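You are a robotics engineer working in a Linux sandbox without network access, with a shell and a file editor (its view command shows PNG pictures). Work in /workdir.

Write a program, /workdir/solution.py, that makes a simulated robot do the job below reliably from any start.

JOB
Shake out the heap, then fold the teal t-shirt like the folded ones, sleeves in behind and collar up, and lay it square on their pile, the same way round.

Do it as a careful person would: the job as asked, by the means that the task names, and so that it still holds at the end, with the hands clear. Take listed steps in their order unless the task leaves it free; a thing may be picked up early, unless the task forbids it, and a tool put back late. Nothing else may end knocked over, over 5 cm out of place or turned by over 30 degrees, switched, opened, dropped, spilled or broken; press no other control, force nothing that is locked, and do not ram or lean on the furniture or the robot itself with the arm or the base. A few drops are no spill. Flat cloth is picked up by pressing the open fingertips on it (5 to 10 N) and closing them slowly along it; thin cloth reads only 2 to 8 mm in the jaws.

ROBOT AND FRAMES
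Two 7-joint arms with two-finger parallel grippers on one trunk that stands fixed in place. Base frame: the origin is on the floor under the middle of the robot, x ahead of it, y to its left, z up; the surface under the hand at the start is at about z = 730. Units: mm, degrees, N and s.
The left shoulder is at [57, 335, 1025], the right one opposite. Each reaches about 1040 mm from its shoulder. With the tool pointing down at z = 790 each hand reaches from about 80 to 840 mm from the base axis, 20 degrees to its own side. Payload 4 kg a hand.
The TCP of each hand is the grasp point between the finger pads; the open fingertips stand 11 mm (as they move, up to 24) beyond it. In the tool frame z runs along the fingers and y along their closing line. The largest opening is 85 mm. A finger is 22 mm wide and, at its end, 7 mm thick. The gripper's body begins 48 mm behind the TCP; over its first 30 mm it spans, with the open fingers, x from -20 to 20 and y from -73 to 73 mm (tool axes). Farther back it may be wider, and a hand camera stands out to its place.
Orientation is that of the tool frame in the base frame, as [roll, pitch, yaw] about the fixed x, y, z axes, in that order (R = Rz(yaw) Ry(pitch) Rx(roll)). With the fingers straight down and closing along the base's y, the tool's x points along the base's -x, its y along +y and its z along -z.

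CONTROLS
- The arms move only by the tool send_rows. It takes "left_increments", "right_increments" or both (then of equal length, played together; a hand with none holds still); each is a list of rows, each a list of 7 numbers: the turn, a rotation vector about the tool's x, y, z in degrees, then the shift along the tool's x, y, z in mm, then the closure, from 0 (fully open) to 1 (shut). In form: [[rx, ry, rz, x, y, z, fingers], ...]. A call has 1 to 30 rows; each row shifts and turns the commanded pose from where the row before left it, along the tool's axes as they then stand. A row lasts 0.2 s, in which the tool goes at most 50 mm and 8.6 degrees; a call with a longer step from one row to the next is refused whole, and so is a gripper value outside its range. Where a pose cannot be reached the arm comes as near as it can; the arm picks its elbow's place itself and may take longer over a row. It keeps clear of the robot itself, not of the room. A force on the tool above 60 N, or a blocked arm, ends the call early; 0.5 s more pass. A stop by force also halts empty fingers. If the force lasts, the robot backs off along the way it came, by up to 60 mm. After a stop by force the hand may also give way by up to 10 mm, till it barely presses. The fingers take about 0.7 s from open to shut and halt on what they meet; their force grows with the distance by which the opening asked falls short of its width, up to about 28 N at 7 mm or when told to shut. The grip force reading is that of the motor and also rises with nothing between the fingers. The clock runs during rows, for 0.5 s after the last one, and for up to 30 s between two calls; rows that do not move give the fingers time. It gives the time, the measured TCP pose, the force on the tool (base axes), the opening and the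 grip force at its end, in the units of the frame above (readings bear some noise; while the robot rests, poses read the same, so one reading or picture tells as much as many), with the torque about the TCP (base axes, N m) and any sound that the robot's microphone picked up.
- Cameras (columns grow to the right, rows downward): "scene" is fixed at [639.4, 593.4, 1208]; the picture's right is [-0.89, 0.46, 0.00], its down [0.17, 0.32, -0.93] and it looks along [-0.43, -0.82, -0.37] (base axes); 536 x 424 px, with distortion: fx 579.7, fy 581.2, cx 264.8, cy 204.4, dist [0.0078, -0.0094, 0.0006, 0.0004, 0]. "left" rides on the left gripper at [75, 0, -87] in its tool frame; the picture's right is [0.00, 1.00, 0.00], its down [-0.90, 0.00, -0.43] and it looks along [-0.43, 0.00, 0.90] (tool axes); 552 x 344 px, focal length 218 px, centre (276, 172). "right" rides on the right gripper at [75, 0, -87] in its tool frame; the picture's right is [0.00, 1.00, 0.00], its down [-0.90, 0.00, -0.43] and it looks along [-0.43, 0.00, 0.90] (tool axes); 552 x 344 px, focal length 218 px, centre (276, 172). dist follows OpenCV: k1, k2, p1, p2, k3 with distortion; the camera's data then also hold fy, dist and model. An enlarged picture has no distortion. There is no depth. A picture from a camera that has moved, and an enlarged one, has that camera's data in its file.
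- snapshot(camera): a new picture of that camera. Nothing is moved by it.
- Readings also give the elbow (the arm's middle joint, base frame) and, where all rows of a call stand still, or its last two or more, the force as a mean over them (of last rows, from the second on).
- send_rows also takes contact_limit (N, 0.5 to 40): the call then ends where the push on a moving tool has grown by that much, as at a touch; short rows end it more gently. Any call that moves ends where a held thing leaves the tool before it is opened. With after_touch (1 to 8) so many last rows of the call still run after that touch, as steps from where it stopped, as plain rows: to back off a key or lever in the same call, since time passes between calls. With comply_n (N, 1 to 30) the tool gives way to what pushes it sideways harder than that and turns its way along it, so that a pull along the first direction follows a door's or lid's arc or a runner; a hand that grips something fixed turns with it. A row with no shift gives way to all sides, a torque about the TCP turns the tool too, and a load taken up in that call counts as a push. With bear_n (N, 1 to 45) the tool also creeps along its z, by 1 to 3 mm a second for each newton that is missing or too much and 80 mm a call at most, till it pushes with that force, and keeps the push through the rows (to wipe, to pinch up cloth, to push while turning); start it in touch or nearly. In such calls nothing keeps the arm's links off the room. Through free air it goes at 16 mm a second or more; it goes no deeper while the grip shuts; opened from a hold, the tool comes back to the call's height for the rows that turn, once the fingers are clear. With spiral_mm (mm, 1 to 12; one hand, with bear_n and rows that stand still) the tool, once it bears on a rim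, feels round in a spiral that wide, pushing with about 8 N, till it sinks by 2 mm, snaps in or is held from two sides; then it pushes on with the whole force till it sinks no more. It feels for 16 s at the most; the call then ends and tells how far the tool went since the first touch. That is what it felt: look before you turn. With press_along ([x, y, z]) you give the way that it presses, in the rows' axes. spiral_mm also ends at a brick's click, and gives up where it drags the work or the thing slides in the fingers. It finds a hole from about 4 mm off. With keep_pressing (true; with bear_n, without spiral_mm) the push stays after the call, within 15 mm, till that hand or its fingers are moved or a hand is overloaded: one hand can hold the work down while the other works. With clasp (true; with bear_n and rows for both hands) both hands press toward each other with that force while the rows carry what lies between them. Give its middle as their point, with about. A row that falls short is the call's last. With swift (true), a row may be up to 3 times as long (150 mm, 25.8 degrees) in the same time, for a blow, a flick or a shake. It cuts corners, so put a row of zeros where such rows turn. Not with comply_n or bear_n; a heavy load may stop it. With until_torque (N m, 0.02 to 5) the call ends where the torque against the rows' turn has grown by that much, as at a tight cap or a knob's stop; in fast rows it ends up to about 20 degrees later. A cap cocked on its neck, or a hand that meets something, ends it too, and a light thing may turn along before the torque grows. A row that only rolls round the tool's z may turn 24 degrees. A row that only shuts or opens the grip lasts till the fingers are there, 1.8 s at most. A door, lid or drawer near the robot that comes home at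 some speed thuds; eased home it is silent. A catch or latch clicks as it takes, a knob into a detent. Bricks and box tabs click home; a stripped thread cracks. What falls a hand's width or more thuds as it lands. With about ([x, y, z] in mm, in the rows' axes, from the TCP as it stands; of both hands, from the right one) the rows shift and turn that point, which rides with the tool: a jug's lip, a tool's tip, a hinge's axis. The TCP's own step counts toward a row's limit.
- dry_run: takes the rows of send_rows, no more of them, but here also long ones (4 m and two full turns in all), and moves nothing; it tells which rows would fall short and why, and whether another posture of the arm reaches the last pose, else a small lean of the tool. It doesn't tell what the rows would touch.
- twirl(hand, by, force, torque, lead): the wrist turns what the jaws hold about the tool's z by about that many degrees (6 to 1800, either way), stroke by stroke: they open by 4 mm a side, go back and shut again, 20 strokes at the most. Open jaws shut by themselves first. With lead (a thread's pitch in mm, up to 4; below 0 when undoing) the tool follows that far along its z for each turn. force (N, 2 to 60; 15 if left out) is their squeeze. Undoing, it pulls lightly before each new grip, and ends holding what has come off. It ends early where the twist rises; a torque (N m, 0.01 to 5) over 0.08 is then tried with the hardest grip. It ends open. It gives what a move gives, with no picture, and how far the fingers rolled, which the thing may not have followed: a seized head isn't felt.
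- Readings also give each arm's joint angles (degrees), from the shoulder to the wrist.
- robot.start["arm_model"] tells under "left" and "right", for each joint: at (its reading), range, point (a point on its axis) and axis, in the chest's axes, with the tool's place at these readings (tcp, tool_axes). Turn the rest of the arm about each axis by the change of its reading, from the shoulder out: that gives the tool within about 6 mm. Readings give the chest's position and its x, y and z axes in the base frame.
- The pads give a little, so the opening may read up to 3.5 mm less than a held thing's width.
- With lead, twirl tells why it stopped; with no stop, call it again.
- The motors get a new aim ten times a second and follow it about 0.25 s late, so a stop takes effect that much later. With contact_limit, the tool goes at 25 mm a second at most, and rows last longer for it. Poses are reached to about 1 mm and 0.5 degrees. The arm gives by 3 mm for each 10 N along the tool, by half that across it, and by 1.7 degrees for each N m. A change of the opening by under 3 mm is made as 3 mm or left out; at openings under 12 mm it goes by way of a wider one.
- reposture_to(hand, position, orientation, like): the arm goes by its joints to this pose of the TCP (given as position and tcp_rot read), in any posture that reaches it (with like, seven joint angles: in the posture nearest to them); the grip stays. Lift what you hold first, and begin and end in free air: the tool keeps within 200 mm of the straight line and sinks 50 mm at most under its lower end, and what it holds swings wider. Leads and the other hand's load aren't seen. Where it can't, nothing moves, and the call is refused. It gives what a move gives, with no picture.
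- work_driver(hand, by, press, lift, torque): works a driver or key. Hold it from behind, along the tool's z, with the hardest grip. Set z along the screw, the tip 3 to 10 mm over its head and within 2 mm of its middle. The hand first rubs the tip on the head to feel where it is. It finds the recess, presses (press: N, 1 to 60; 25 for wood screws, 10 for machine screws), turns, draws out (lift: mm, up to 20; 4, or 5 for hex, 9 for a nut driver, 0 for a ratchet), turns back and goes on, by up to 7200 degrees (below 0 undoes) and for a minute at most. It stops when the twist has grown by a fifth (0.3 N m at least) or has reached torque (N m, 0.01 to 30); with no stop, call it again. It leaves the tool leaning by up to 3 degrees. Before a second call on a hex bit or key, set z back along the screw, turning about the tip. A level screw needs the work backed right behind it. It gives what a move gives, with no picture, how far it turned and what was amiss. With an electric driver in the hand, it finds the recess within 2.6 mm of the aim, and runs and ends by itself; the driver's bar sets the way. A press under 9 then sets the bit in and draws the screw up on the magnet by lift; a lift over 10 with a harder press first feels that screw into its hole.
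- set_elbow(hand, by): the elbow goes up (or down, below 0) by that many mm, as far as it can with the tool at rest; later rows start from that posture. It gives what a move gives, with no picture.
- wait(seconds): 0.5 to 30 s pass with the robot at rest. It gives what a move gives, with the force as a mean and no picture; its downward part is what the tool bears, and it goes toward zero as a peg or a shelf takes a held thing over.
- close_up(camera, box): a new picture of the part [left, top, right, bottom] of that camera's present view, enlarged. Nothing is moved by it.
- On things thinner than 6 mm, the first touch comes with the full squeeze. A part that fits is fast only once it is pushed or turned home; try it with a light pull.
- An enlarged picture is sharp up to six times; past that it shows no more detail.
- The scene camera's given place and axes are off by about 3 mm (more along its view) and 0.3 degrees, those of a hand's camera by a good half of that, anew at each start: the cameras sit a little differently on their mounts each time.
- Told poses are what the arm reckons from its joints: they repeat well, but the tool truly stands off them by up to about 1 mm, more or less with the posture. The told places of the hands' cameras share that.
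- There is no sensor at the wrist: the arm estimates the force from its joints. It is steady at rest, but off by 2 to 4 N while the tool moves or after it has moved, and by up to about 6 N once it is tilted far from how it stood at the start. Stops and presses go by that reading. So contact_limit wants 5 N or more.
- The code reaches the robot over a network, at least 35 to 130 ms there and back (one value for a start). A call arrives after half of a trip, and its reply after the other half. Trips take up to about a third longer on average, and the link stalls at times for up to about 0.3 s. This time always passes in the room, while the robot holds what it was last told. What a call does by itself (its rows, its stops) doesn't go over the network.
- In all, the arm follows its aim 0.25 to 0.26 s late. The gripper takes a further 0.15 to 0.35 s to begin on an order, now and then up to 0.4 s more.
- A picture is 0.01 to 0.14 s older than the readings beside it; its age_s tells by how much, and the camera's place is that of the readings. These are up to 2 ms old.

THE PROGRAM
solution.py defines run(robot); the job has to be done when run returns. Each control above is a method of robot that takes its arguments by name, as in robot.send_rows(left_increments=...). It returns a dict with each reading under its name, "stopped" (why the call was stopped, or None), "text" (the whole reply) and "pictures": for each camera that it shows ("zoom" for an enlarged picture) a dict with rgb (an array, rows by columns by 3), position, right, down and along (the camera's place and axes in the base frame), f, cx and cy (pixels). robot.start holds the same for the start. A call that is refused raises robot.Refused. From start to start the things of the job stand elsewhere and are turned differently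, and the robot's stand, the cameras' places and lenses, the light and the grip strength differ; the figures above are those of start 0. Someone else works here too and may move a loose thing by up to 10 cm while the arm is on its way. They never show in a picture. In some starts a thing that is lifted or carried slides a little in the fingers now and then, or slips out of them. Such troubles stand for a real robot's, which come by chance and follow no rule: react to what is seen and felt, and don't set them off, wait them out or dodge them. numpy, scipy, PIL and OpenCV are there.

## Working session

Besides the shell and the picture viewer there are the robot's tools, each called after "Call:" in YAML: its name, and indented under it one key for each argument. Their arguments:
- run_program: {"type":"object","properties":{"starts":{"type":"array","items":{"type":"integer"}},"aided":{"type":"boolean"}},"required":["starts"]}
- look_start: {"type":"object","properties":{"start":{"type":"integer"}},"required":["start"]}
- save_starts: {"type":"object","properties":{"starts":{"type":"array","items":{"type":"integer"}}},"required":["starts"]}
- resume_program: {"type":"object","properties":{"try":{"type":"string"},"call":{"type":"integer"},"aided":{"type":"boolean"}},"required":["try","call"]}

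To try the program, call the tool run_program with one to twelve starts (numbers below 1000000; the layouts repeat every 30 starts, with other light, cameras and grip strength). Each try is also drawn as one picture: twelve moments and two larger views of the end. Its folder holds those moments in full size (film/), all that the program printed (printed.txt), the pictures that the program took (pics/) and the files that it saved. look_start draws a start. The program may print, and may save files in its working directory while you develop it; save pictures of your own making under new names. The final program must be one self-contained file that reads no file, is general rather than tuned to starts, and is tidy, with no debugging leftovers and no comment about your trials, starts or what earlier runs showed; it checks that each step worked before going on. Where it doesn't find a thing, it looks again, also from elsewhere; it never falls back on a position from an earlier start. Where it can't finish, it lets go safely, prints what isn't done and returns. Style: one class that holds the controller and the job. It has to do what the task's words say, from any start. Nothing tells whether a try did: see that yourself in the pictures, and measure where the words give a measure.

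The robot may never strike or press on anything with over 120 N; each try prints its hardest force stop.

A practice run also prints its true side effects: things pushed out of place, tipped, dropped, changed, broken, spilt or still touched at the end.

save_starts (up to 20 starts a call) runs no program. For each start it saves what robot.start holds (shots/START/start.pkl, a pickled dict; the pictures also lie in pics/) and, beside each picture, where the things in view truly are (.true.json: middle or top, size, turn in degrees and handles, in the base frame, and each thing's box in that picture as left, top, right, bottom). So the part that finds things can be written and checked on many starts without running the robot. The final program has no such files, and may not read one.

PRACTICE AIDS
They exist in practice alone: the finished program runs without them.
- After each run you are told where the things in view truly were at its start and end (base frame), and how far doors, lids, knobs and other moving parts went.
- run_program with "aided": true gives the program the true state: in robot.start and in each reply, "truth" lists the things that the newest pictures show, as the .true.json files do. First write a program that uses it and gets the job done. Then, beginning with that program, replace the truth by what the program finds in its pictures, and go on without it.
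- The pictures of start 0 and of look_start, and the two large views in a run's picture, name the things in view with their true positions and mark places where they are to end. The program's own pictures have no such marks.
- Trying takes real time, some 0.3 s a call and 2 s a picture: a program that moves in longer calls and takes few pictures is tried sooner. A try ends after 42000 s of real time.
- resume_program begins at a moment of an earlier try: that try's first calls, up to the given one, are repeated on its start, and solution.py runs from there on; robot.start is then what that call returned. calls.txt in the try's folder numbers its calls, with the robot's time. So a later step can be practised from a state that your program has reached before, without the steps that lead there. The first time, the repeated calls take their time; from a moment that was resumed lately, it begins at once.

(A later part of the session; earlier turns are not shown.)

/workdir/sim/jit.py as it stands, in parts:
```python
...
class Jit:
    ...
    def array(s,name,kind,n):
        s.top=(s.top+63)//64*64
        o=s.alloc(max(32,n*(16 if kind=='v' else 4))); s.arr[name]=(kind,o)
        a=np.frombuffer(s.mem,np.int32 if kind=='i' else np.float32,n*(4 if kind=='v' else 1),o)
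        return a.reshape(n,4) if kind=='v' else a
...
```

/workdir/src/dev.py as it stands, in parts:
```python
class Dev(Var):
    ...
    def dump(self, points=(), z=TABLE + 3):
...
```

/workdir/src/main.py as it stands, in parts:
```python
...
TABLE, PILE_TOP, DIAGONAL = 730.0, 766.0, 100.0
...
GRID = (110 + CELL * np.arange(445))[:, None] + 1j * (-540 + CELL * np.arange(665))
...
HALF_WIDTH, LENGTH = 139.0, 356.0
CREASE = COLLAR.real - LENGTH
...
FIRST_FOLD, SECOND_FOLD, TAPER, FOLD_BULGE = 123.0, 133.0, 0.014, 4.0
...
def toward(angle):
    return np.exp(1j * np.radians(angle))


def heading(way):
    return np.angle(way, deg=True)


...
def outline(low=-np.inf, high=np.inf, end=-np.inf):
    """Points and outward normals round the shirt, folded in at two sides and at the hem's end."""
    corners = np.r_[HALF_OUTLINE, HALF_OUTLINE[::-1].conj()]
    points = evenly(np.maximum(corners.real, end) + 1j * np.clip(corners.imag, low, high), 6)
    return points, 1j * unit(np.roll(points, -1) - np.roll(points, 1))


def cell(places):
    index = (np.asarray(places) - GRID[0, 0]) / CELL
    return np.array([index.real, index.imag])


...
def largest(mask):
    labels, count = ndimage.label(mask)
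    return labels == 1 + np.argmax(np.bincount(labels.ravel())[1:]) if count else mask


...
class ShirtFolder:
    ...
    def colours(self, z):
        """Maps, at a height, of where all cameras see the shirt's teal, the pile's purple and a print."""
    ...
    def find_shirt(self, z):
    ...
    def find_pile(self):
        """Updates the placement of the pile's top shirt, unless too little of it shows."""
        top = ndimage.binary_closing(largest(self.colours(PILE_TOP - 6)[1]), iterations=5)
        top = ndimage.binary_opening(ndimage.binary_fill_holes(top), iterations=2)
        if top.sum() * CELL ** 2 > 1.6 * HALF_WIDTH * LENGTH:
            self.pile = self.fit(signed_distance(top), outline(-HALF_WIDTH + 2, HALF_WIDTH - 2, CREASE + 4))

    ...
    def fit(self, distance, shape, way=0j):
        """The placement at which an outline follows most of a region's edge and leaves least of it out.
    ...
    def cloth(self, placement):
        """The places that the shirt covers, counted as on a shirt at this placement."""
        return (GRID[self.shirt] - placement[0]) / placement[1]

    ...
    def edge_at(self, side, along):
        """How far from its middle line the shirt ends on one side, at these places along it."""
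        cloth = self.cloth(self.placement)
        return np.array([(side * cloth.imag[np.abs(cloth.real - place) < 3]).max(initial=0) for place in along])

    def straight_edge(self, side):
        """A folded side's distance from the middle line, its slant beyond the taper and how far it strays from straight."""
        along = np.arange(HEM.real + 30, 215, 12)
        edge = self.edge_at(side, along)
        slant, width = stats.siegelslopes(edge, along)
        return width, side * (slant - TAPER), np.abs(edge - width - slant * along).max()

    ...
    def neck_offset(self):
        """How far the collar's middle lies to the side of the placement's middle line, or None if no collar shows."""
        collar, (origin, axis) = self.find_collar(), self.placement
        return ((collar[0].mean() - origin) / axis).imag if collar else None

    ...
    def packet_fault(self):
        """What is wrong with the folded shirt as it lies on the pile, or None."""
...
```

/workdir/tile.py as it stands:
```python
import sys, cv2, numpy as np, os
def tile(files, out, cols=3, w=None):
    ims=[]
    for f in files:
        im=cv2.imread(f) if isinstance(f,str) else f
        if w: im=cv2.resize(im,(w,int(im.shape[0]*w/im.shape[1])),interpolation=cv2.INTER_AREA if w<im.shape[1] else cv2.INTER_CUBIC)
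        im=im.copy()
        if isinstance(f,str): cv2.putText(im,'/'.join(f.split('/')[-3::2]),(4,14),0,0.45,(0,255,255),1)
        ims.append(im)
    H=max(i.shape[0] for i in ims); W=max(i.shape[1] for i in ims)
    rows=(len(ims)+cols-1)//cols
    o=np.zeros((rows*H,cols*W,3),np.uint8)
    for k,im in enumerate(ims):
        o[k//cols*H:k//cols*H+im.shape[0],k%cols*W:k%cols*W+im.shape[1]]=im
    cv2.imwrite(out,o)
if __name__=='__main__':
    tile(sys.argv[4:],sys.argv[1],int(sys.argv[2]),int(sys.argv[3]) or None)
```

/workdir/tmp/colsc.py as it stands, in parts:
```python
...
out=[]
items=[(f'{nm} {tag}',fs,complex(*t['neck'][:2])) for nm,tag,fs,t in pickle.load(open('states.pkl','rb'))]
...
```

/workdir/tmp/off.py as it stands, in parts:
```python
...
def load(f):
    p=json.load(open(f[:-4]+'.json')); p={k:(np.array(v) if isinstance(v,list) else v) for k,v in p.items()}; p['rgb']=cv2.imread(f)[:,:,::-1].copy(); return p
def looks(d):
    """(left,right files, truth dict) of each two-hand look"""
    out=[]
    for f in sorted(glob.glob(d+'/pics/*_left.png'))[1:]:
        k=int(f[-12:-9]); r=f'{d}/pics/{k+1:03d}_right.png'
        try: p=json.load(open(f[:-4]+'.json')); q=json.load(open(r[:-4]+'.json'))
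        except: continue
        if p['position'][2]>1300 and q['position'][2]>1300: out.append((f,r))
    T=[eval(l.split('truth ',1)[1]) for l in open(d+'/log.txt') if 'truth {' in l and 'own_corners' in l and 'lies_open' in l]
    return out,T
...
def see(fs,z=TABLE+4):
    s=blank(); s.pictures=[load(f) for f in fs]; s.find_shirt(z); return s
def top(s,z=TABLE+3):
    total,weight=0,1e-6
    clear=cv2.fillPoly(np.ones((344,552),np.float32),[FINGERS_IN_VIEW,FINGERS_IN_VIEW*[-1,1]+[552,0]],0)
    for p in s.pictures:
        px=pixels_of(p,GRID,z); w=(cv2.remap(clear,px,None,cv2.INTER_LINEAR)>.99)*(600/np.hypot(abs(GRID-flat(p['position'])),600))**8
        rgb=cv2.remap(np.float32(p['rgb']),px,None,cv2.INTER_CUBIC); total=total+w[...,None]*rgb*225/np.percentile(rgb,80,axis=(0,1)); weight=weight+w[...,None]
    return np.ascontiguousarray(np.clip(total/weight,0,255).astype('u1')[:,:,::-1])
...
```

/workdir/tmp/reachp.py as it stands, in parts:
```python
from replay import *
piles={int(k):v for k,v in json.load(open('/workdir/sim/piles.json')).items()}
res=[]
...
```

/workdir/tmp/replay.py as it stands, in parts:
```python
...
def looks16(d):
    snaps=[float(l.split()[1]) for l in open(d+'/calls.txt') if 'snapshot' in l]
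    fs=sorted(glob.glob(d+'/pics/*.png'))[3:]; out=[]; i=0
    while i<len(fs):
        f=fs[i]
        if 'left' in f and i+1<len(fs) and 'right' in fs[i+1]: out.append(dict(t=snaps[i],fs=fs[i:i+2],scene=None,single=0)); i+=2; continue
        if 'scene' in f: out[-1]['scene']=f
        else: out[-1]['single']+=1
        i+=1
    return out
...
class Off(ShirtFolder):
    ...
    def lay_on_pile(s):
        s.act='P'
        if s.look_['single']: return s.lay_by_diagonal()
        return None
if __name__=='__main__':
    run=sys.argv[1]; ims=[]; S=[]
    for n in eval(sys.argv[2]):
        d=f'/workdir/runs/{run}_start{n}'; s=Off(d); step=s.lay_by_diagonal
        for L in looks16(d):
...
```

View /workdir/tmp/s1.png

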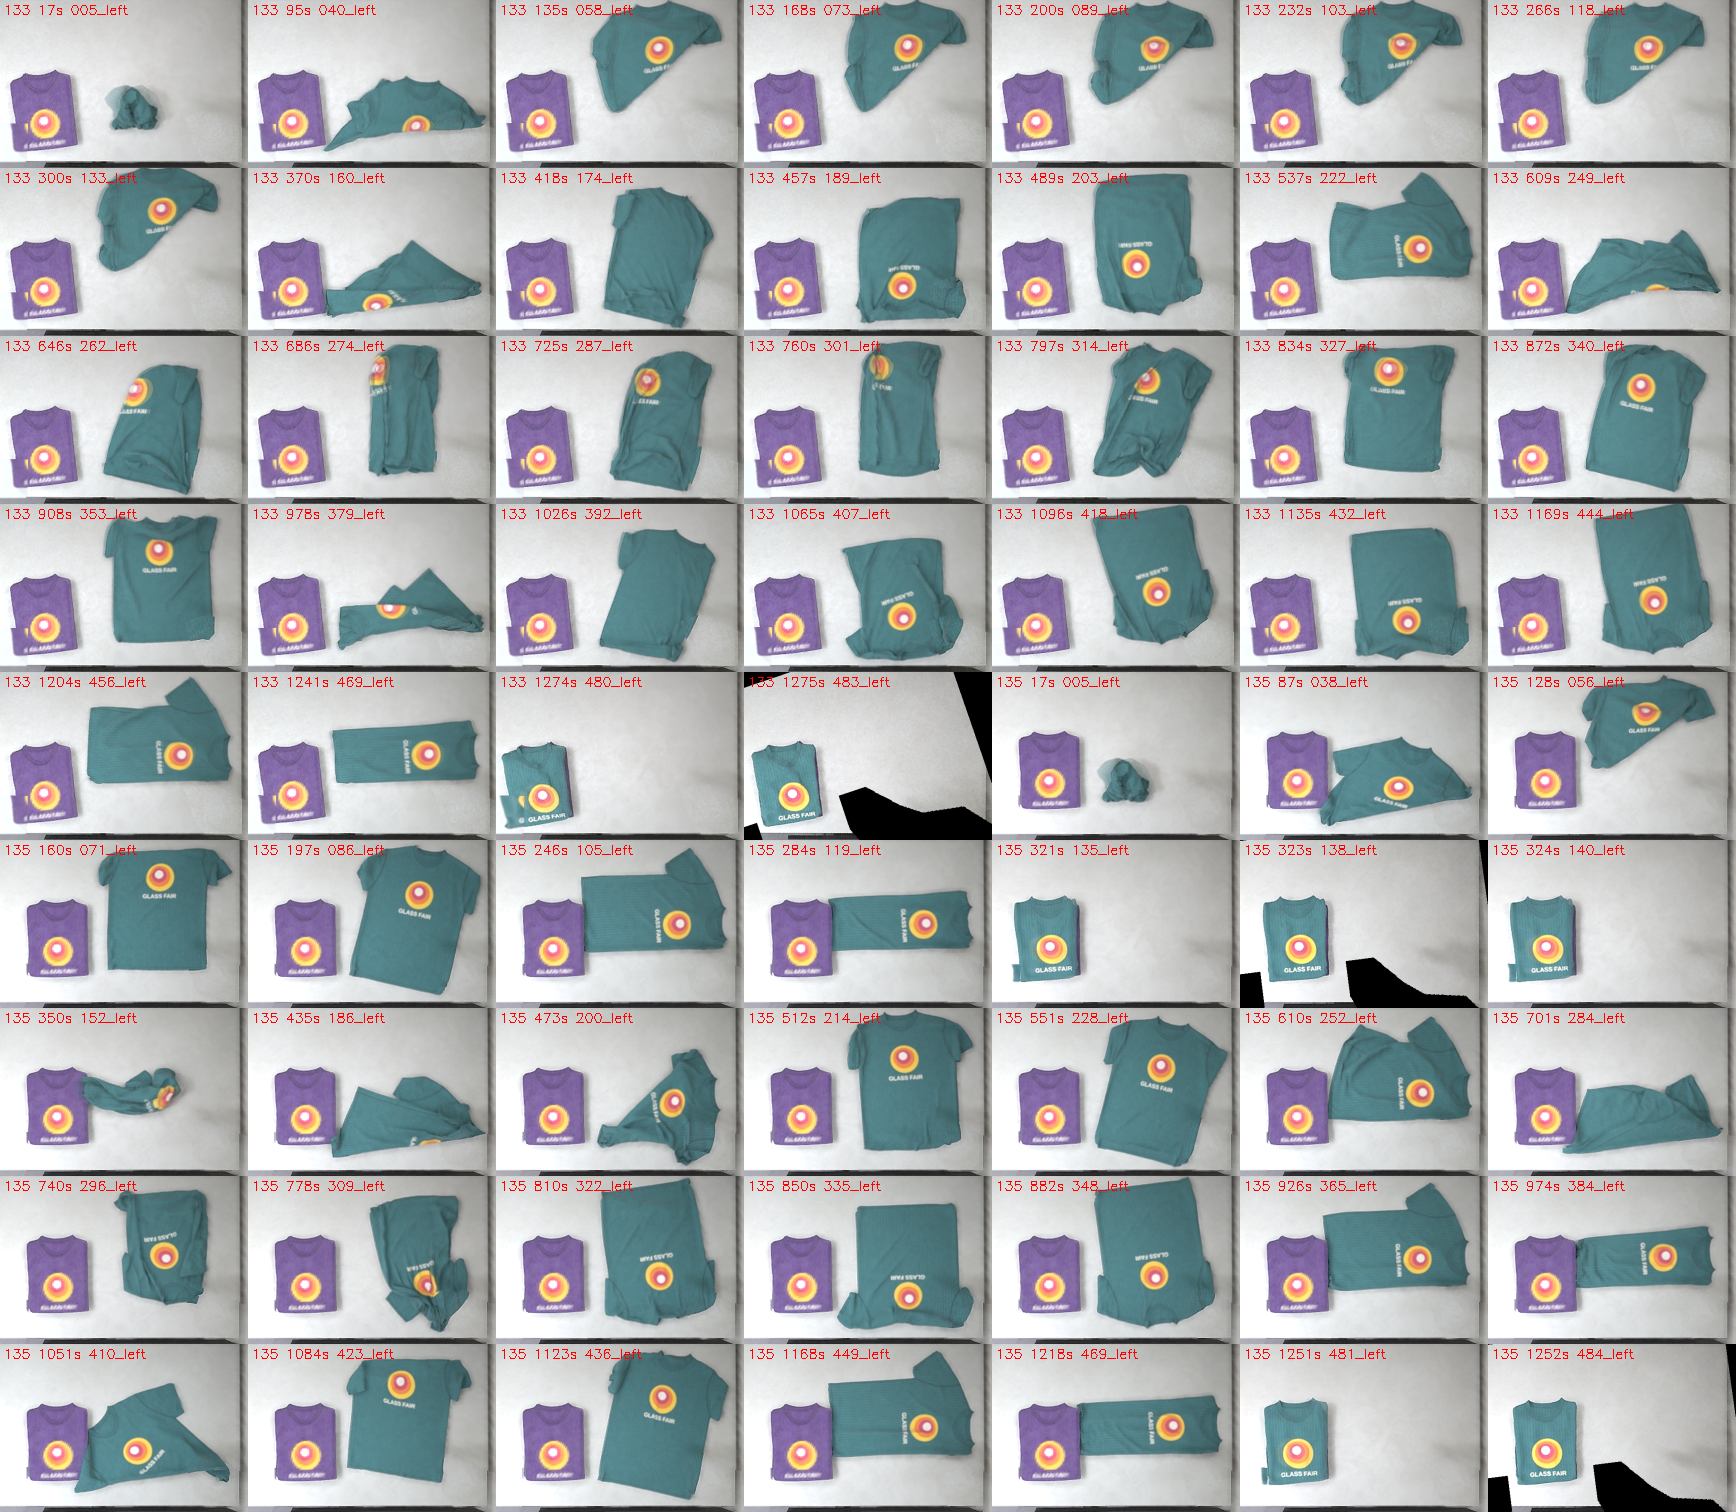

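View /workdir/tmp/s2.png

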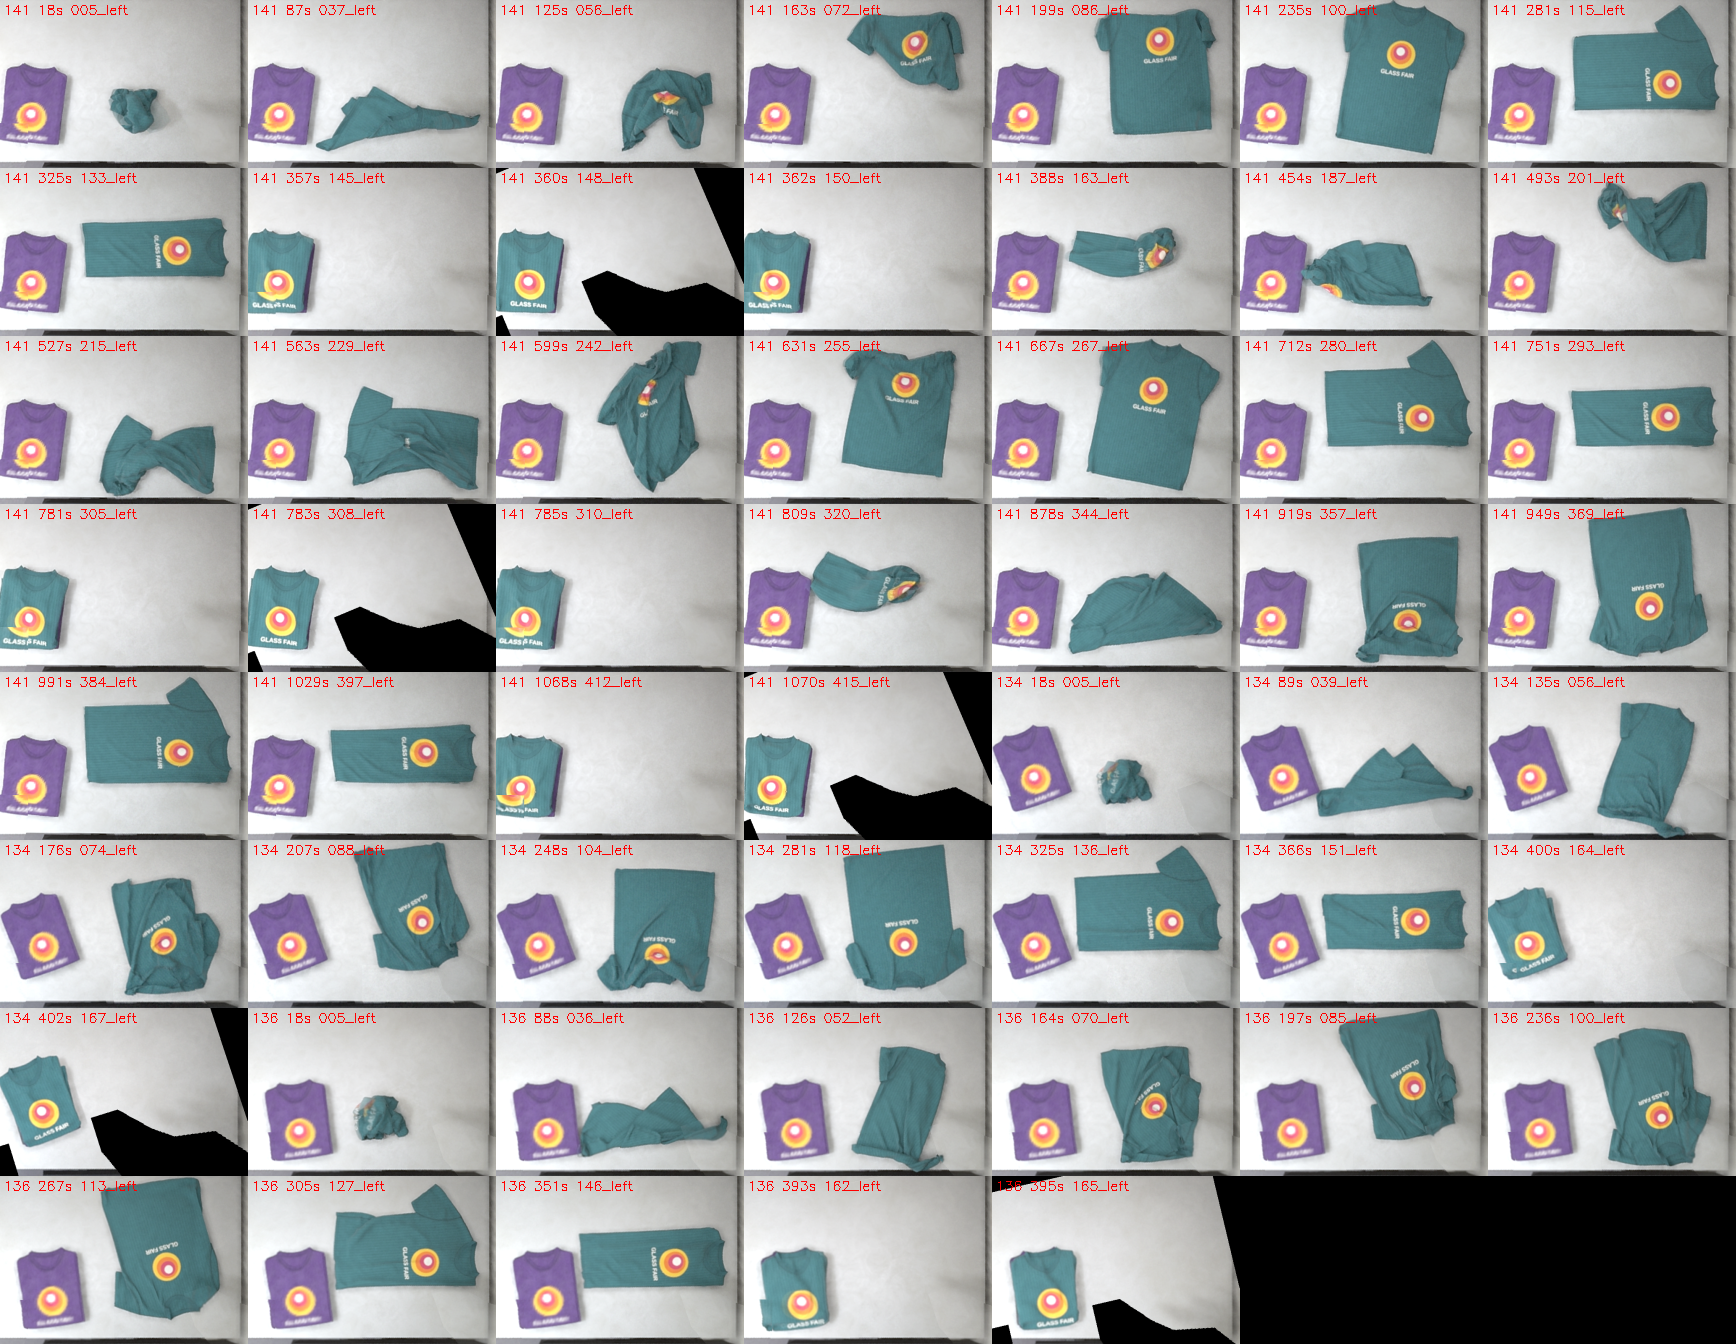

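```bash
cd /workdir/tmp; cat > place.py <<'EOF'
from off import *
import sys,pickle
from multiprocessing import Pool
piles={int(k):v for k,v in json.load(open('/workdir/sim/piles.json')).items()}
def one(a):
    run,n=a; d=f'/workdir/runs/{run}_start{n}'; x,y,ang=piles[n%30]; c=complex(x,y); ax=toward(ang)
    fs=sorted(glob.glob(d+'/pics/*.png'))[3:]; fs=[f for f in fs if 'scene' not in f]; out=[]
    pairs=[i for i in range(len(fs)-1) if 'left' in fs[i] and 'right' in fs[i+1]]
    for i,f in enumerate(fs):
        if 'left' not in f or i in pairs: continue
        p=load(f)
        if abs(p['position'][1]-330)<6 and abs(p['position'][0]-load(fs[0])['position'][0])<4: continue
        if i-2 not in pairs or i-4 not in pairs: continue
        s=see(fs[i-4:i-2]); s.find_pile()
        if s.pile is None: continue
        top_=ndimage.binary_opening(ndimage.binary_fill_holes(ndimage.binary_closing(largest(s.colours(PILE_TOP-6)[1]),iterations=5)),iterations=2)
        est=s.pile; mid=est[0]+est[1]*(CREASE+LENGTH/2)
        # strip
        s.placement=s.fit(s.distance, outline(-FIRST_FOLD - FOLD_BULGE, SECOND_FOLD), -1j)
        widths,slants,strays=zip(*(s.straight_edge(side) for side in (1,-1))); neck0=s.neck_offset(); strip=s.placement
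        s.shirt=top_; s.placement=(c,ax)
        def ends(s):
            return np.array([[np.median(s.edge_at(sd,np.arange(*r,5))) for r in ((-160,-100),(-40,20),(70,125))] for sd in (1,-1)])
        P=ends(s)
        s.pictures=[p]; s.find_shirt(PILE_TOP+14); Q=ends(s); q=s.cloth(s.placement); ink=((GRID[s.ink&(np.abs(GRID-c+50*ax)<90)]-c)/ax).mean(); neck=s.neck_offset()
        s.pile=est; fault=s.packet_fault()
        im=top(s,PILE_TOP+14); M=np.mgrid[230:-230:-1,200:-200:-1]; W=cell(c+ax*(M[0]+1j*M[1])).astype('f4'); im=cv2.remap(im,W[1],W[0],cv2.INTER_CUBIC)
        im=np.clip(255*(im/255.)**.75,0,255).astype('u1'); cv2.rectangle(im,(200-143,230-186),(200+143,230+186),(0,0,255),1); cv2.putText(im,f'{n} {f[-12:-9]} {x:.0f},{y:.0f},{ang:.0f}',(3,16),0,.6,(0,0,255),2)
        out.append(dict(n=n,f=f,pile=(x,y,ang),est=((mid-c)/ax,heading(est[1]/ax)),P=P,Q=Q,ink=ink,neck=neck,fault=fault,im=im,widths=widths,neck0=neck0,strip=strip,ends=(q.real.min(),q.real.max()),fs=fs[i-4:i+1]))
    return out
if __name__=='__main__':
    jobs=[('016',n) for n in range(120,132)]+[('018',n) for n in range(132,144) if n!=140]
    R=sum(Pool(4).map(one,jobs),[]); pickle.dump(R,open('place.pkl','wb'))
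    R.sort(key=lambda r:r['pile'][2])
    for r in R:
        P,Q=r['P'],r['Q']
        print(r['n'],r['f'][-12:-9],r['pile'],'est',np.round(r['est'][0]),round(r['est'][1],1),'| purple mid',((P[0]-P[1])/2).round(),'| teal mid',((Q[0]-Q[1])/2).round(),'width',Q.sum(0).round(),'ink',round(r['ink'].imag),'neck',r['neck'] and round(r['neck']),'strip',np.round(r['widths']),r['neck0'] and round(r['neck0']),np.round(r['strip'][0]),round(heading(r['strip'][1])),(r['fault'] or '')[-18:])
    tile([cv2.resize(r['im'],None,fx=.62,fy=.62,interpolation=cv2.INTER_AREA) for r in R],'a.png',7)
EOF
nproc; time python3 place.py
```

```text
2
125 366 (476.0, 394.0, -18.0) est (-3+1j) 0.2 | purple mid [0. 0. 9.] | teal mid [2. 5. 3.] width [262. 272. 276.] ink -13 neck 8 strip [132. 126.] 9 (561-136j) -88 
129 123 (467.0, 491.0, -16.0) est (-0+1j) -0.1 | purple mid [1. 0. 2.] | teal mid [-1.  5.  5.] width [272. 281. 287.] ink -13 neck -5 strip [131. 125.] -4 (573-138j) -90 
127 150 (463.0, 459.0, -13.0) est (-6+2j) -0.0 | purple mid [2. 2. 3.] | teal mid [7. 8. 5.] width [271. 277. 282.] ink -1 neck 0 strip [131. 127.] 2 (563-138j) -88 
142 135 (475.0, 404.0, -12.0) est (-1-0j) -0.2 | purple mid [ 0. -1.  7.] | teal mid [2. 2. 1.] width [266. 270. 289.] ink -23 neck -14 strip [137. 130.] -5 (566-131j) -88 
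143 116 (457.0, 446.0, -11.0) est (-3+1j) -0.6 | purple mid [3. 1. 1.] | teal mid [ 9. 11.  2.] width [270. 287. 289.] ink -2 neck -10 strip [134. 128.] -4 (564-128j) -88 
141 148 (462.0, 501.0, -6.0) est (-2+2j) -0.3 | purple mid [4. 2. 2.] | teal mid [14. 18. 17.] width [261. 266. 280.] ink -1 neck 17 strip [131. 126.] 5 (571-129j) -89 square on the pile
141 308 (462.0, 501.0, -6.0) est (-2+3j) -0.4 | purple mid [5. 2. 3.] | teal mid [13. 14.  5.] width [269. 282. 294.] ink 2 neck -2 strip [132. 128.] 1 (567-133j) -89 e shirt sticks out
141 415 (462.0, 501.0, -6.0) est (-2+3j) -0.4 | purple mid [5. 2. 2.] | teal mid [15. 18. 19.] width [259. 267. 283.] ink 22 neck 27 strip [130. 125.] 13 (558-130j) -88 square on the pile
122 161 (512.0, 457.0, -5.0) est (-4+1j) 0.4 | purple mid [1. 1. 3.] | teal mid [ 2. 10. 14.] width [263. 270. 284.] ink -1 neck 20 strip [132. 127.] 6 (563-134j) -89 
132 125 (477.0, 464.0, -3.0) est (-2+2j) -0.9 | purple mid [6. 1. 1.] | teal mid [ 5.  1. -1.] width [264. 272. 283.] ink -12 neck -8 strip [134. 126.] 1 (564-142j) -88 
124 126 (419.0, 481.0, -1.0) est (-2+1j) 0.6 | purple mid [-0.  1.  3.] | teal mid [6. 8. 7.] width [265. 275. 280.] ink -10 neck -4 strip [131. 127.] 0 (561-131j) -90 
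123 167 (389.0, 443.0, 1.0) est (-1-1j) -0.1 | purple mid [-1. -2.  0.] | teal mid [-3. -2. -3.] width [261. 270. 284.] ink -5 neck -5 strip [130. 126.] 0 (562-132j) -89 
131 119 (459.0, 427.0, 1.0) est (-4+4j) 0.1 | purple mid [4. 4. 5.] | teal mid [12. 15. 10.] width [266. 284. 278.] ink 4 neck 8 strip [129. 125.] 5 (563-122j) -90 
135 138 (494.0, 388.0, 2.0) est (-5+0j) -0.5 | purple mid [2. 0. 0.] | teal mid [11. 15. 16.] width [259. 266. 281.] ink -8 neck 6 strip [132. 126.] -10 (568-142j) -88 square on the pile
135 484 (494.0, 388.0, 2.0) est (-5+0j) -0.3 | purple mid [1. 0. 1.] | teal mid [7. 7. 6.] width [265. 269. 279.] ink 0 neck 3 strip [131. 126.] 1 (562-143j) -88 
120 120 (466.0, 400.0, 4.0) est (-3-0j) -0.5 | purple mid [ 1. -0. -0.] | teal mid [ 1.  1. -7.] width [271. 277. 289.] ink -4 neck -6 strip [135. 129.] 6 (569-135j) -88 
121 395 (446.0, 415.0, 4.0) est (-3-3j) 0.5 | purple mid [-3. -3. -1.] | teal mid [2. 8. 9.] width [278. 278. 290.] ink 20 neck 34 strip [136. 135.] 30 (564-144j) -90 
139 122 (406.0, 495.0, 4.0) est (-3+4j) -1.0 | purple mid [7. 3. 3.] | teal mid [6. 6. 3.] width [257. 269. 284.] ink -12 neck 1 strip [129. 123.] -7 (567-131j) -89 
128 223 (425.0, 383.0, 5.0) est (-3-3j) 0.4 | purple mid [-4. -3. -1.] | teal mid [-1. -3. -4.] width [267. 272. 281.] ink -14 neck -8 strip [126. 123.] 2 (564-134j) -88 
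133 483 (432.0, 460.0, 7.0) est (-2-1j) -0.5 | purple mid [ 1. -2. -1.] | teal mid [3. 5. 6.] width [264. 266. 274.] ink -19 neck 1 strip [133. 128.] 2 (570-139j) -87 
136 165 (430.0, 422.0, 8.0) est (-4-0j) -0.3 | purple mid [ 0. -0.  0.] | teal mid [ -2.  -3. -11.] width [267. 275. 287.] ink -22 neck -13 strip [135. 129.] -3 (563-137j) -88 
126 141 (457.0, 441.0, 14.0) est (-3+0j) 0.4 | purple mid [-0.  0.  2.] | teal mid [ 1. -1. -7.] width [266. 275. 294.] ink -10 neck -7 strip [132. 127.] 2 (567-131j) -89 
137 129 (458.0, 455.0, 15.0) est (-6+5j) -0.5 | purple mid [7. 3. 5.] | teal mid [13. 17. 12.] width [275. 278. 284.] ink 8 neck 6 strip [131. 125.] 0 (568-125j) -88 
134 167 (507.0, 475.0, 20.0) est (-4+0j) 0.4 | purple mid [0. 0. 2.] | teal mid [-2. -1. -5.] width [267. 273. 296.] ink 3 neck 12 strip [133. 128.] 15 (570-123j) -89 
138 161 (506.0, 417.0, 20.0) est (-4-3j) -0.4 | purple mid [-2. -3. -3.] | teal mid [ -4.  -4. -11.] width [281. 290. 294.] ink -21 neck -20 strip [135. 127.] 1 (559-129j) -89 
130 302 (474.0, 523.0, 22.0) est (-2+2j) -0.1 | purple mid [3. 2. 3.] | teal mid [10. 11.  9.] width [264. 271. 285.] ink -10 neck -7 strip [133. 126.] -6 (566-139j) -90 
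real	0m10.044s
user	0m17.395s
sys	0m1.525s
```

View /workdir/tmp/a.png

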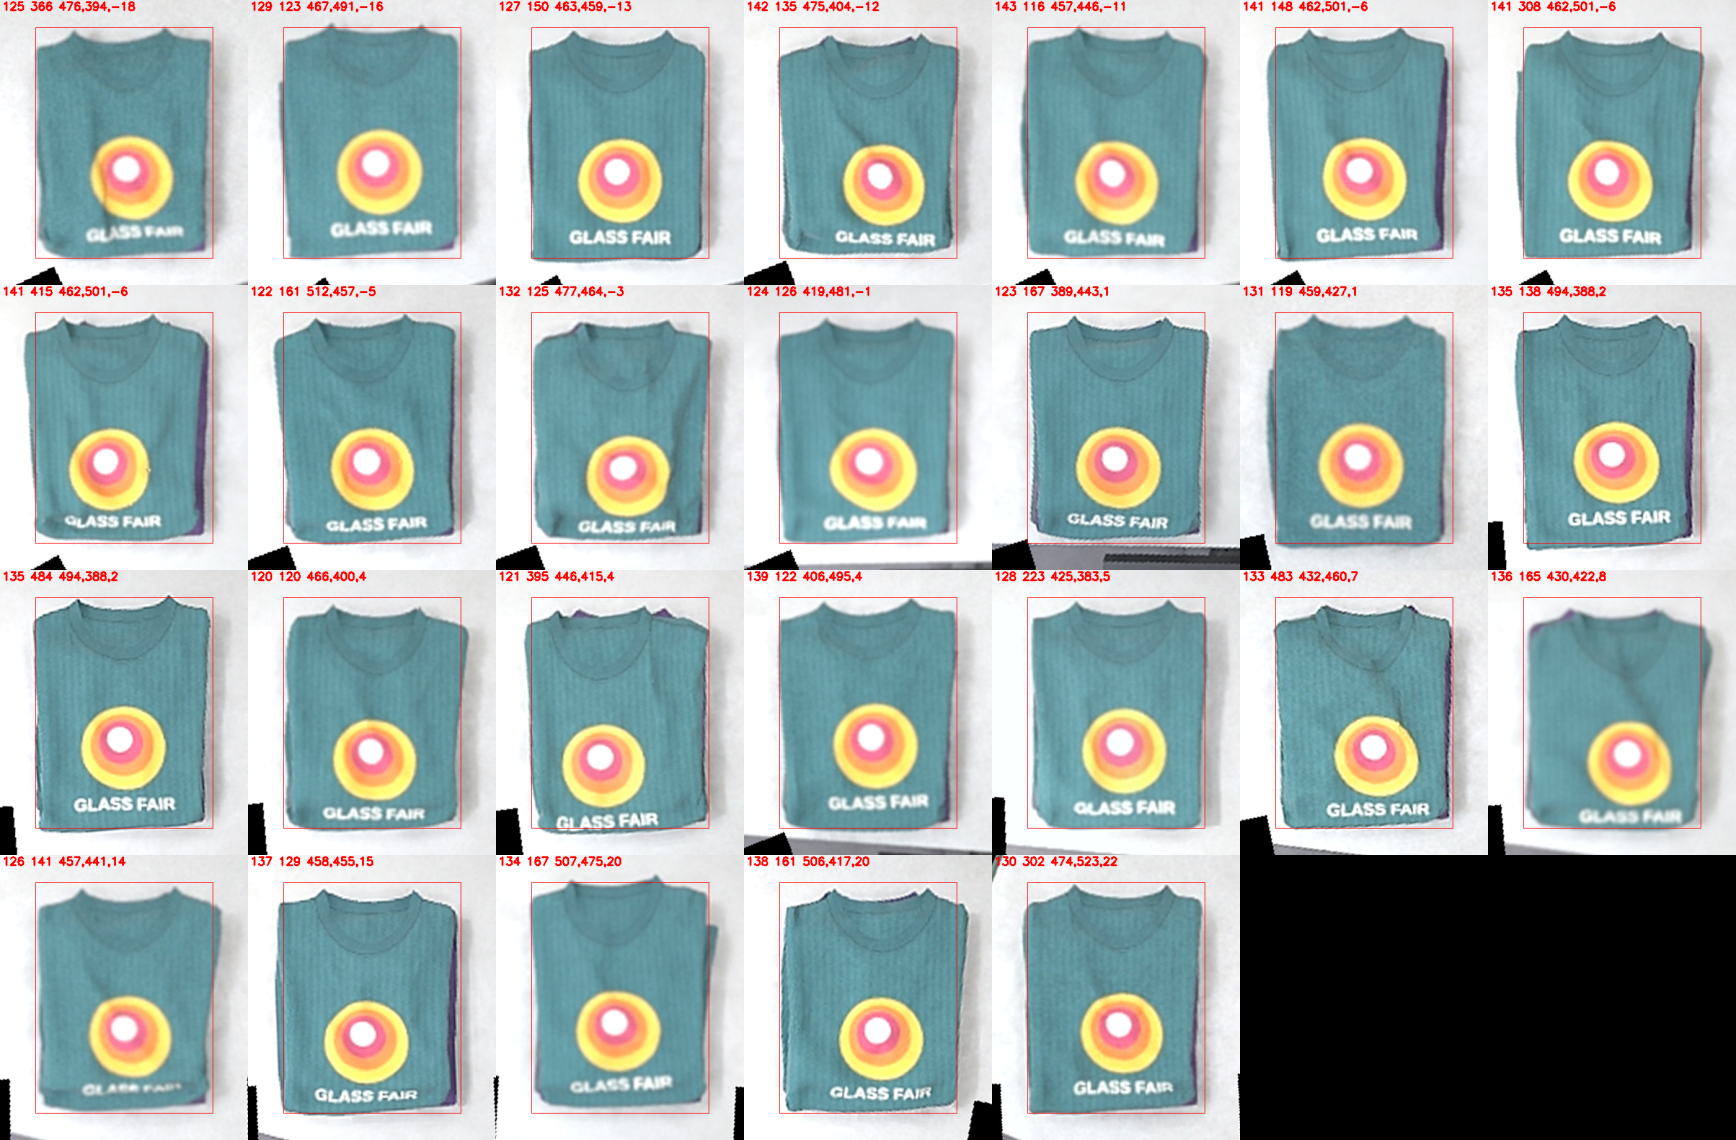

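```bash
cd /workdir/tmp; sed -i 's/    def lay_by_diagonal(s): s.lays,s.collar_way,s.act=\[\],0j,.D.; return s.spread_out/    def lay_by_diagonal(s):\n        s.lays,s.collar_way,s.act=[],0j,"D"\n        return s.lay_by_diagonal if s.off_pile(GRID[s.shirt].mean())<0 else s.spread_out/; s/^        return None$/        return s.check_pile\n    def check_pile(s): s.act="C"; return s.lay_by_diagonal/' replay.py; sed -n 14,36p replay.py; (python3 replay.py 018 "[132,133,134,135,136,137,138,139,141,142,143]" 1 > r18.txt; cp a.png r18.png); cat r18.txt
```

```text
    p=load(f); return p
class Off(ShirtFolder):
    def __init__(s,d):
        s.pile=s.placement=None; s.mishaps=0; s.lays=[]; s.collar_way=0j; s.aim={h:np.array([0,0,0,0,0,0,85.]) for h in HANDS}; s.twist={}
        s.robot=type('R',(),{'start':{'pictures':{'scene':load(d+'/pics/000_scene.png')}},'snapshot':lambda r,camera:{'pictures':{'scene':load(s.look_['scene'] or d+'/pics/000_scene.png')}}})()
    def send(s,*a,**k): pass
    def carry(s,*a): pass
    def take(s,grips,later,span,layered=()): s.grips=grips; s.act='S'; return span
    def hang_and_lay(s,end,*a): s.act+='n' if end.real<600 else 'f'
    def lay_by(s,grips,end,*a,fold=False): s.grips=grips; s.act='F' if fold else 'Hn' if end.real<600 else 'Hf'
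    def lay_by_diagonal(s):
        s.lays,s.collar_way,s.act=[],0j,"D"
        return s.lay_by_diagonal if s.off_pile(GRID[s.shirt].mean())<0 else s.spread_out
    def fold_second_side(s):
        s.act='F2'
        if s.look_['single']: return s.lay_by_diagonal()
        return s.lay_on_pile
    def lay_on_pile(s):
        s.act='P'
        if s.look_['single']: return s.lay_by_diagonal()
        return s.check_pile
    def check_pile(s): s.act="C"; return s.lay_by_diagonal
if __name__=='__main__':
132 83 [] 0 area 190 collar True ink 0 > Sn span 410 real S
132 119 ['shoulders'] 1 area 260 collar False ink 10600 > Hf span 418 real H/F
132 150 ['hem'] 2 area 326 collar True ink 12168 > F span 626 real H/F
133 95 [] 0 area 130 collar True ink 4300 > Sf span 393 real S
133 135 ['shoulders'] 1 area 176 collar True ink 10516 > Sf span 414 real S
133 168 ['shoulders'] 2 area 171 collar True ink 10240 > Sf span 426 real S
133 200 ['shoulders'] 3 area 164 collar True ink 9472 > Sf span 416 real S
133 232 ['shoulders'] 4 area 163 collar True ink 9660 > Sf span 434 real S
133 266 ['shoulders'] 5 area 165 collar True ink 10496 > Sf span 438 real S
133 300 ['shoulders'] 6 area 168 collar True ink 10376 > D span {} real D
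133 370 [] 0 area 131 collar False ink 7640 > Hn span 356 real H/F
133 418 ['hem'] 1 area 249 collar True ink 0 > Sn span 378 real S
133 457 ['shoulders'] 2 area 262 collar False ink 11216 > Hf span 380 real H/F
133 489 ['hem'] 3 area 284 collar True ink 11792 > F span 583 real H/F
133 609 [] 0 area 158 collar False ink 1712 > Hn span 346 real H/F
133 646 ['hem'] 1 area 207 collar True ink 6812 > Sf span 194 real S
133 686 ['shoulders'] 2 area 171 collar True ink 3900 > Hn span 252 real H/F
133 725 ['hem'] 3 area 219 collar False ink 7020 > Sf span 277 real S
133 760 ['shoulders'] 4 area 217 collar False ink 4340 > Hn span 324 real H/F
133 797 ['hem'] 5 area 236 collar True ink 7340 > Sf span 403 real S
133 834 ['shoulders'] 6 area 269 collar False ink 10868 > Hn span 401 real H/F
133 872 ['hem'] 7 area 286 collar False ink 11540 > Sf span 427 real S
133 908 ['shoulders'] 8 area 275 collar True ink 10232 > D span {} real D
133 978 [] 0 area 121 collar False ink 4552 > Hn span 327 real H/F
133 1026 ['hem'] 1 area 236 collar True ink 0 > Sn span 348 real S
133 1065 ['shoulders'] 2 area 251 collar True ink 11592 > Hf span 409 real H/F
133 1096 ['hem'] 3 area 272 collar True ink 11672 > Sn span 393 real S
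133 1135 ['shoulders'] 4 area 289 collar True ink 11660 > Hf span 388 real H/F
133 1169 ['hem'] 5 area 305 collar True ink 11528 > F span 615 real H/F
134 89 [] 0 area 125 collar False ink 0 > Hn span 317 real H/F
134 135 ['hem'] 1 area 191 collar False ink 0 > Sn span 315 real S
134 176 ['shoulders'] 2 area 212 collar False ink 10192 > Hf span 327 real H/F
134 207 ['hem'] 3 area 235 collar False ink 11412 > Sn span 368 real S
134 248 ['shoulders'] 4 area 259 collar True ink 7428 > Hf span 416 real H/F
134 281 ['hem'] 5 area 313 collar True ink 11852 > F span 614 real H/F
135 87 [] 0 area 183 collar True ink 11036 > Sf span 435 real S
135 128 ['shoulders'] 1 area 158 collar True ink 9692 > Sf span 486 real S
135 160 ['shoulders'] 2 area 281 collar False ink 12132 > Hn span 416 real H/F
135 197 ['hem'] 3 area 316 collar True ink 12200 > F span 621 real H/F
135 435 [] 0 area 168 collar False ink 1216 > Hn span 457 real H/F
135 473 ['hem'] 1 area 159 collar True ink 11080 > Sf span 435 real S
135 512 ['shoulders'] 2 area 303 collar True ink 12224 > Hn span 410 real H/F
135 551 ['hem'] 3 area 310 collar True ink 12228 > F span 613 real H/F
135 701 [] 0 area 176 collar True ink 0 > Sf span 327 real S
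135 740 ['shoulders'] 1 area 197 collar True ink 11932 > Hn span 303 real H/F
135 778 ['hem'] 2 area 212 collar False ink 8900 > Hf span 359 real H/F
135 810 ['hem'] 3 area 302 collar True ink 11952 > Sn span 461 real S
135 850 ['shoulders'] 4 area 295 collar False ink 11856 > Hf span 412 real H/F
135 882 ['hem'] 5 area 321 collar True ink 12168 > F span 613 real H/F
135 1051 [] 0 area 209 collar True ink 12300 > Sf span 401 real S
135 1084 ['shoulders'] 1 area 264 collar False ink 12152 > Hn span 401 real H/F
135 1123 ['hem'] 2 area 312 collar True ink 11952 > F span 615 real H/F
136 88 [] 0 area 118 collar False ink 0 > Hn span 296 real H/F
136 126 ['hem'] 1 area 167 collar False ink 0 > Sn span 270 real S
136 164 ['shoulders'] 2 area 206 collar False ink 10372 > Hf span 364 real H/F
136 197 ['hem'] 3 area 240 collar True ink 11948 > Sn span 345 real S
136 236 ['shoulders'] 4 area 268 collar False ink 11776 > Hf span 382 real H/F
136 267 ['hem'] 5 area 287 collar True ink 12656 > F span 602 real H/F
137 88 [] 0 area 193 collar False ink 0 > Sn span 402 real S
137 125 ['shoulders'] 1 area 265 collar False ink 7112 > Hf span 410 real H/F
137 156 ['hem'] 2 area 319 collar True ink 11704 > F span 622 real H/F
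138 86 [] 0 area 113 collar False ink 0 > Hn span 313 real H/F
138 133 ['hem'] 1 area 173 collar False ink 0 > Sn span 274 real S
138 169 ['shoulders'] 2 area 223 collar False ink 10096 > Hf span 318 real H/F
138 204 ['hem'] 3 area 251 collar True ink 10340 > Sn span 403 real S
138 244 ['shoulders'] 4 area 260 collar False ink 6580 > Hf span 411 real H/F
138 276 ['hem'] 5 area 327 collar True ink 12600 > F span 622 real H/F
139 89 [] 0 area 207 collar True ink 9984 > Sf span 444 real S
139 129 ['shoulders'] 1 area 276 collar False ink 12068 > Hn span 415 real H/F
139 166 ['hem'] 2 area 308 collar True ink 11784 > F span 622 real H/F
141 87 [] 0 area 92 collar True ink 0 > Sn span 278 real S
141 125 ['shoulders'] 1 area 111 collar False ink 2980 > Sf span 339 real S
141 163 ['shoulders'] 2 area 131 collar False ink 8764 > Sf span 414 real S
141 199 ['shoulders'] 3 area 274 collar False ink 11788 > Hn span 416 real H/F
141 235 ['hem'] 4 area 323 collar True ink 12208 > F span 628 real H/F
141 454 [] 0 area 130 collar True ink 2484 > Sf span 365 real S
141 493 ['shoulders'] 1 area 120 collar False ink 0 > Sn span 410 real S
141 527 ['shoulders'] 2 area 132 collar False ink 0 > Sn span 489 real S
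141 563 ['shoulders'] 3 area 205 collar True ink 0 > Hf span 307 real H/F
141 599 ['hem'] 4 area 200 collar False ink 2756 > Sf span 389 real S
141 631 ['shoulders'] 5 area 264 collar False ink 10132 > Hn span 430 real H/F
141 667 ['hem'] 6 area 317 collar True ink 11588 > F span 617 real H/F
141 878 [] 0 area 176 collar True ink 0 > Sn span 382 real S
141 919 ['shoulders'] 1 area 251 collar False ink 9788 > Hf span 421 real H/F
141 949 ['hem'] 2 area 312 collar True ink 12344 > F span 610 real H/F
142 87 [] 0 area 126 collar False ink 0 > Hn span 398 real H/F
142 125 ['hem'] 1 area 270 collar True ink 9524 > Sf span 394 real S
142 166 ['shoulders'] 2 area 270 collar False ink 11492 > Hn span 398 real H/F
142 202 ['hem'] 3 area 319 collar True ink 12724 > F span 617 real H/F
143 86 [] 0 area 187 collar False ink 0 > Sn span 409 real S
143 121 ['shoulders'] 1 area 282 collar True ink 11108 > Hf span 419 real H/F
143 152 ['hem'] 2 area 321 collar True ink 12320 > F span 622 real H/F
```

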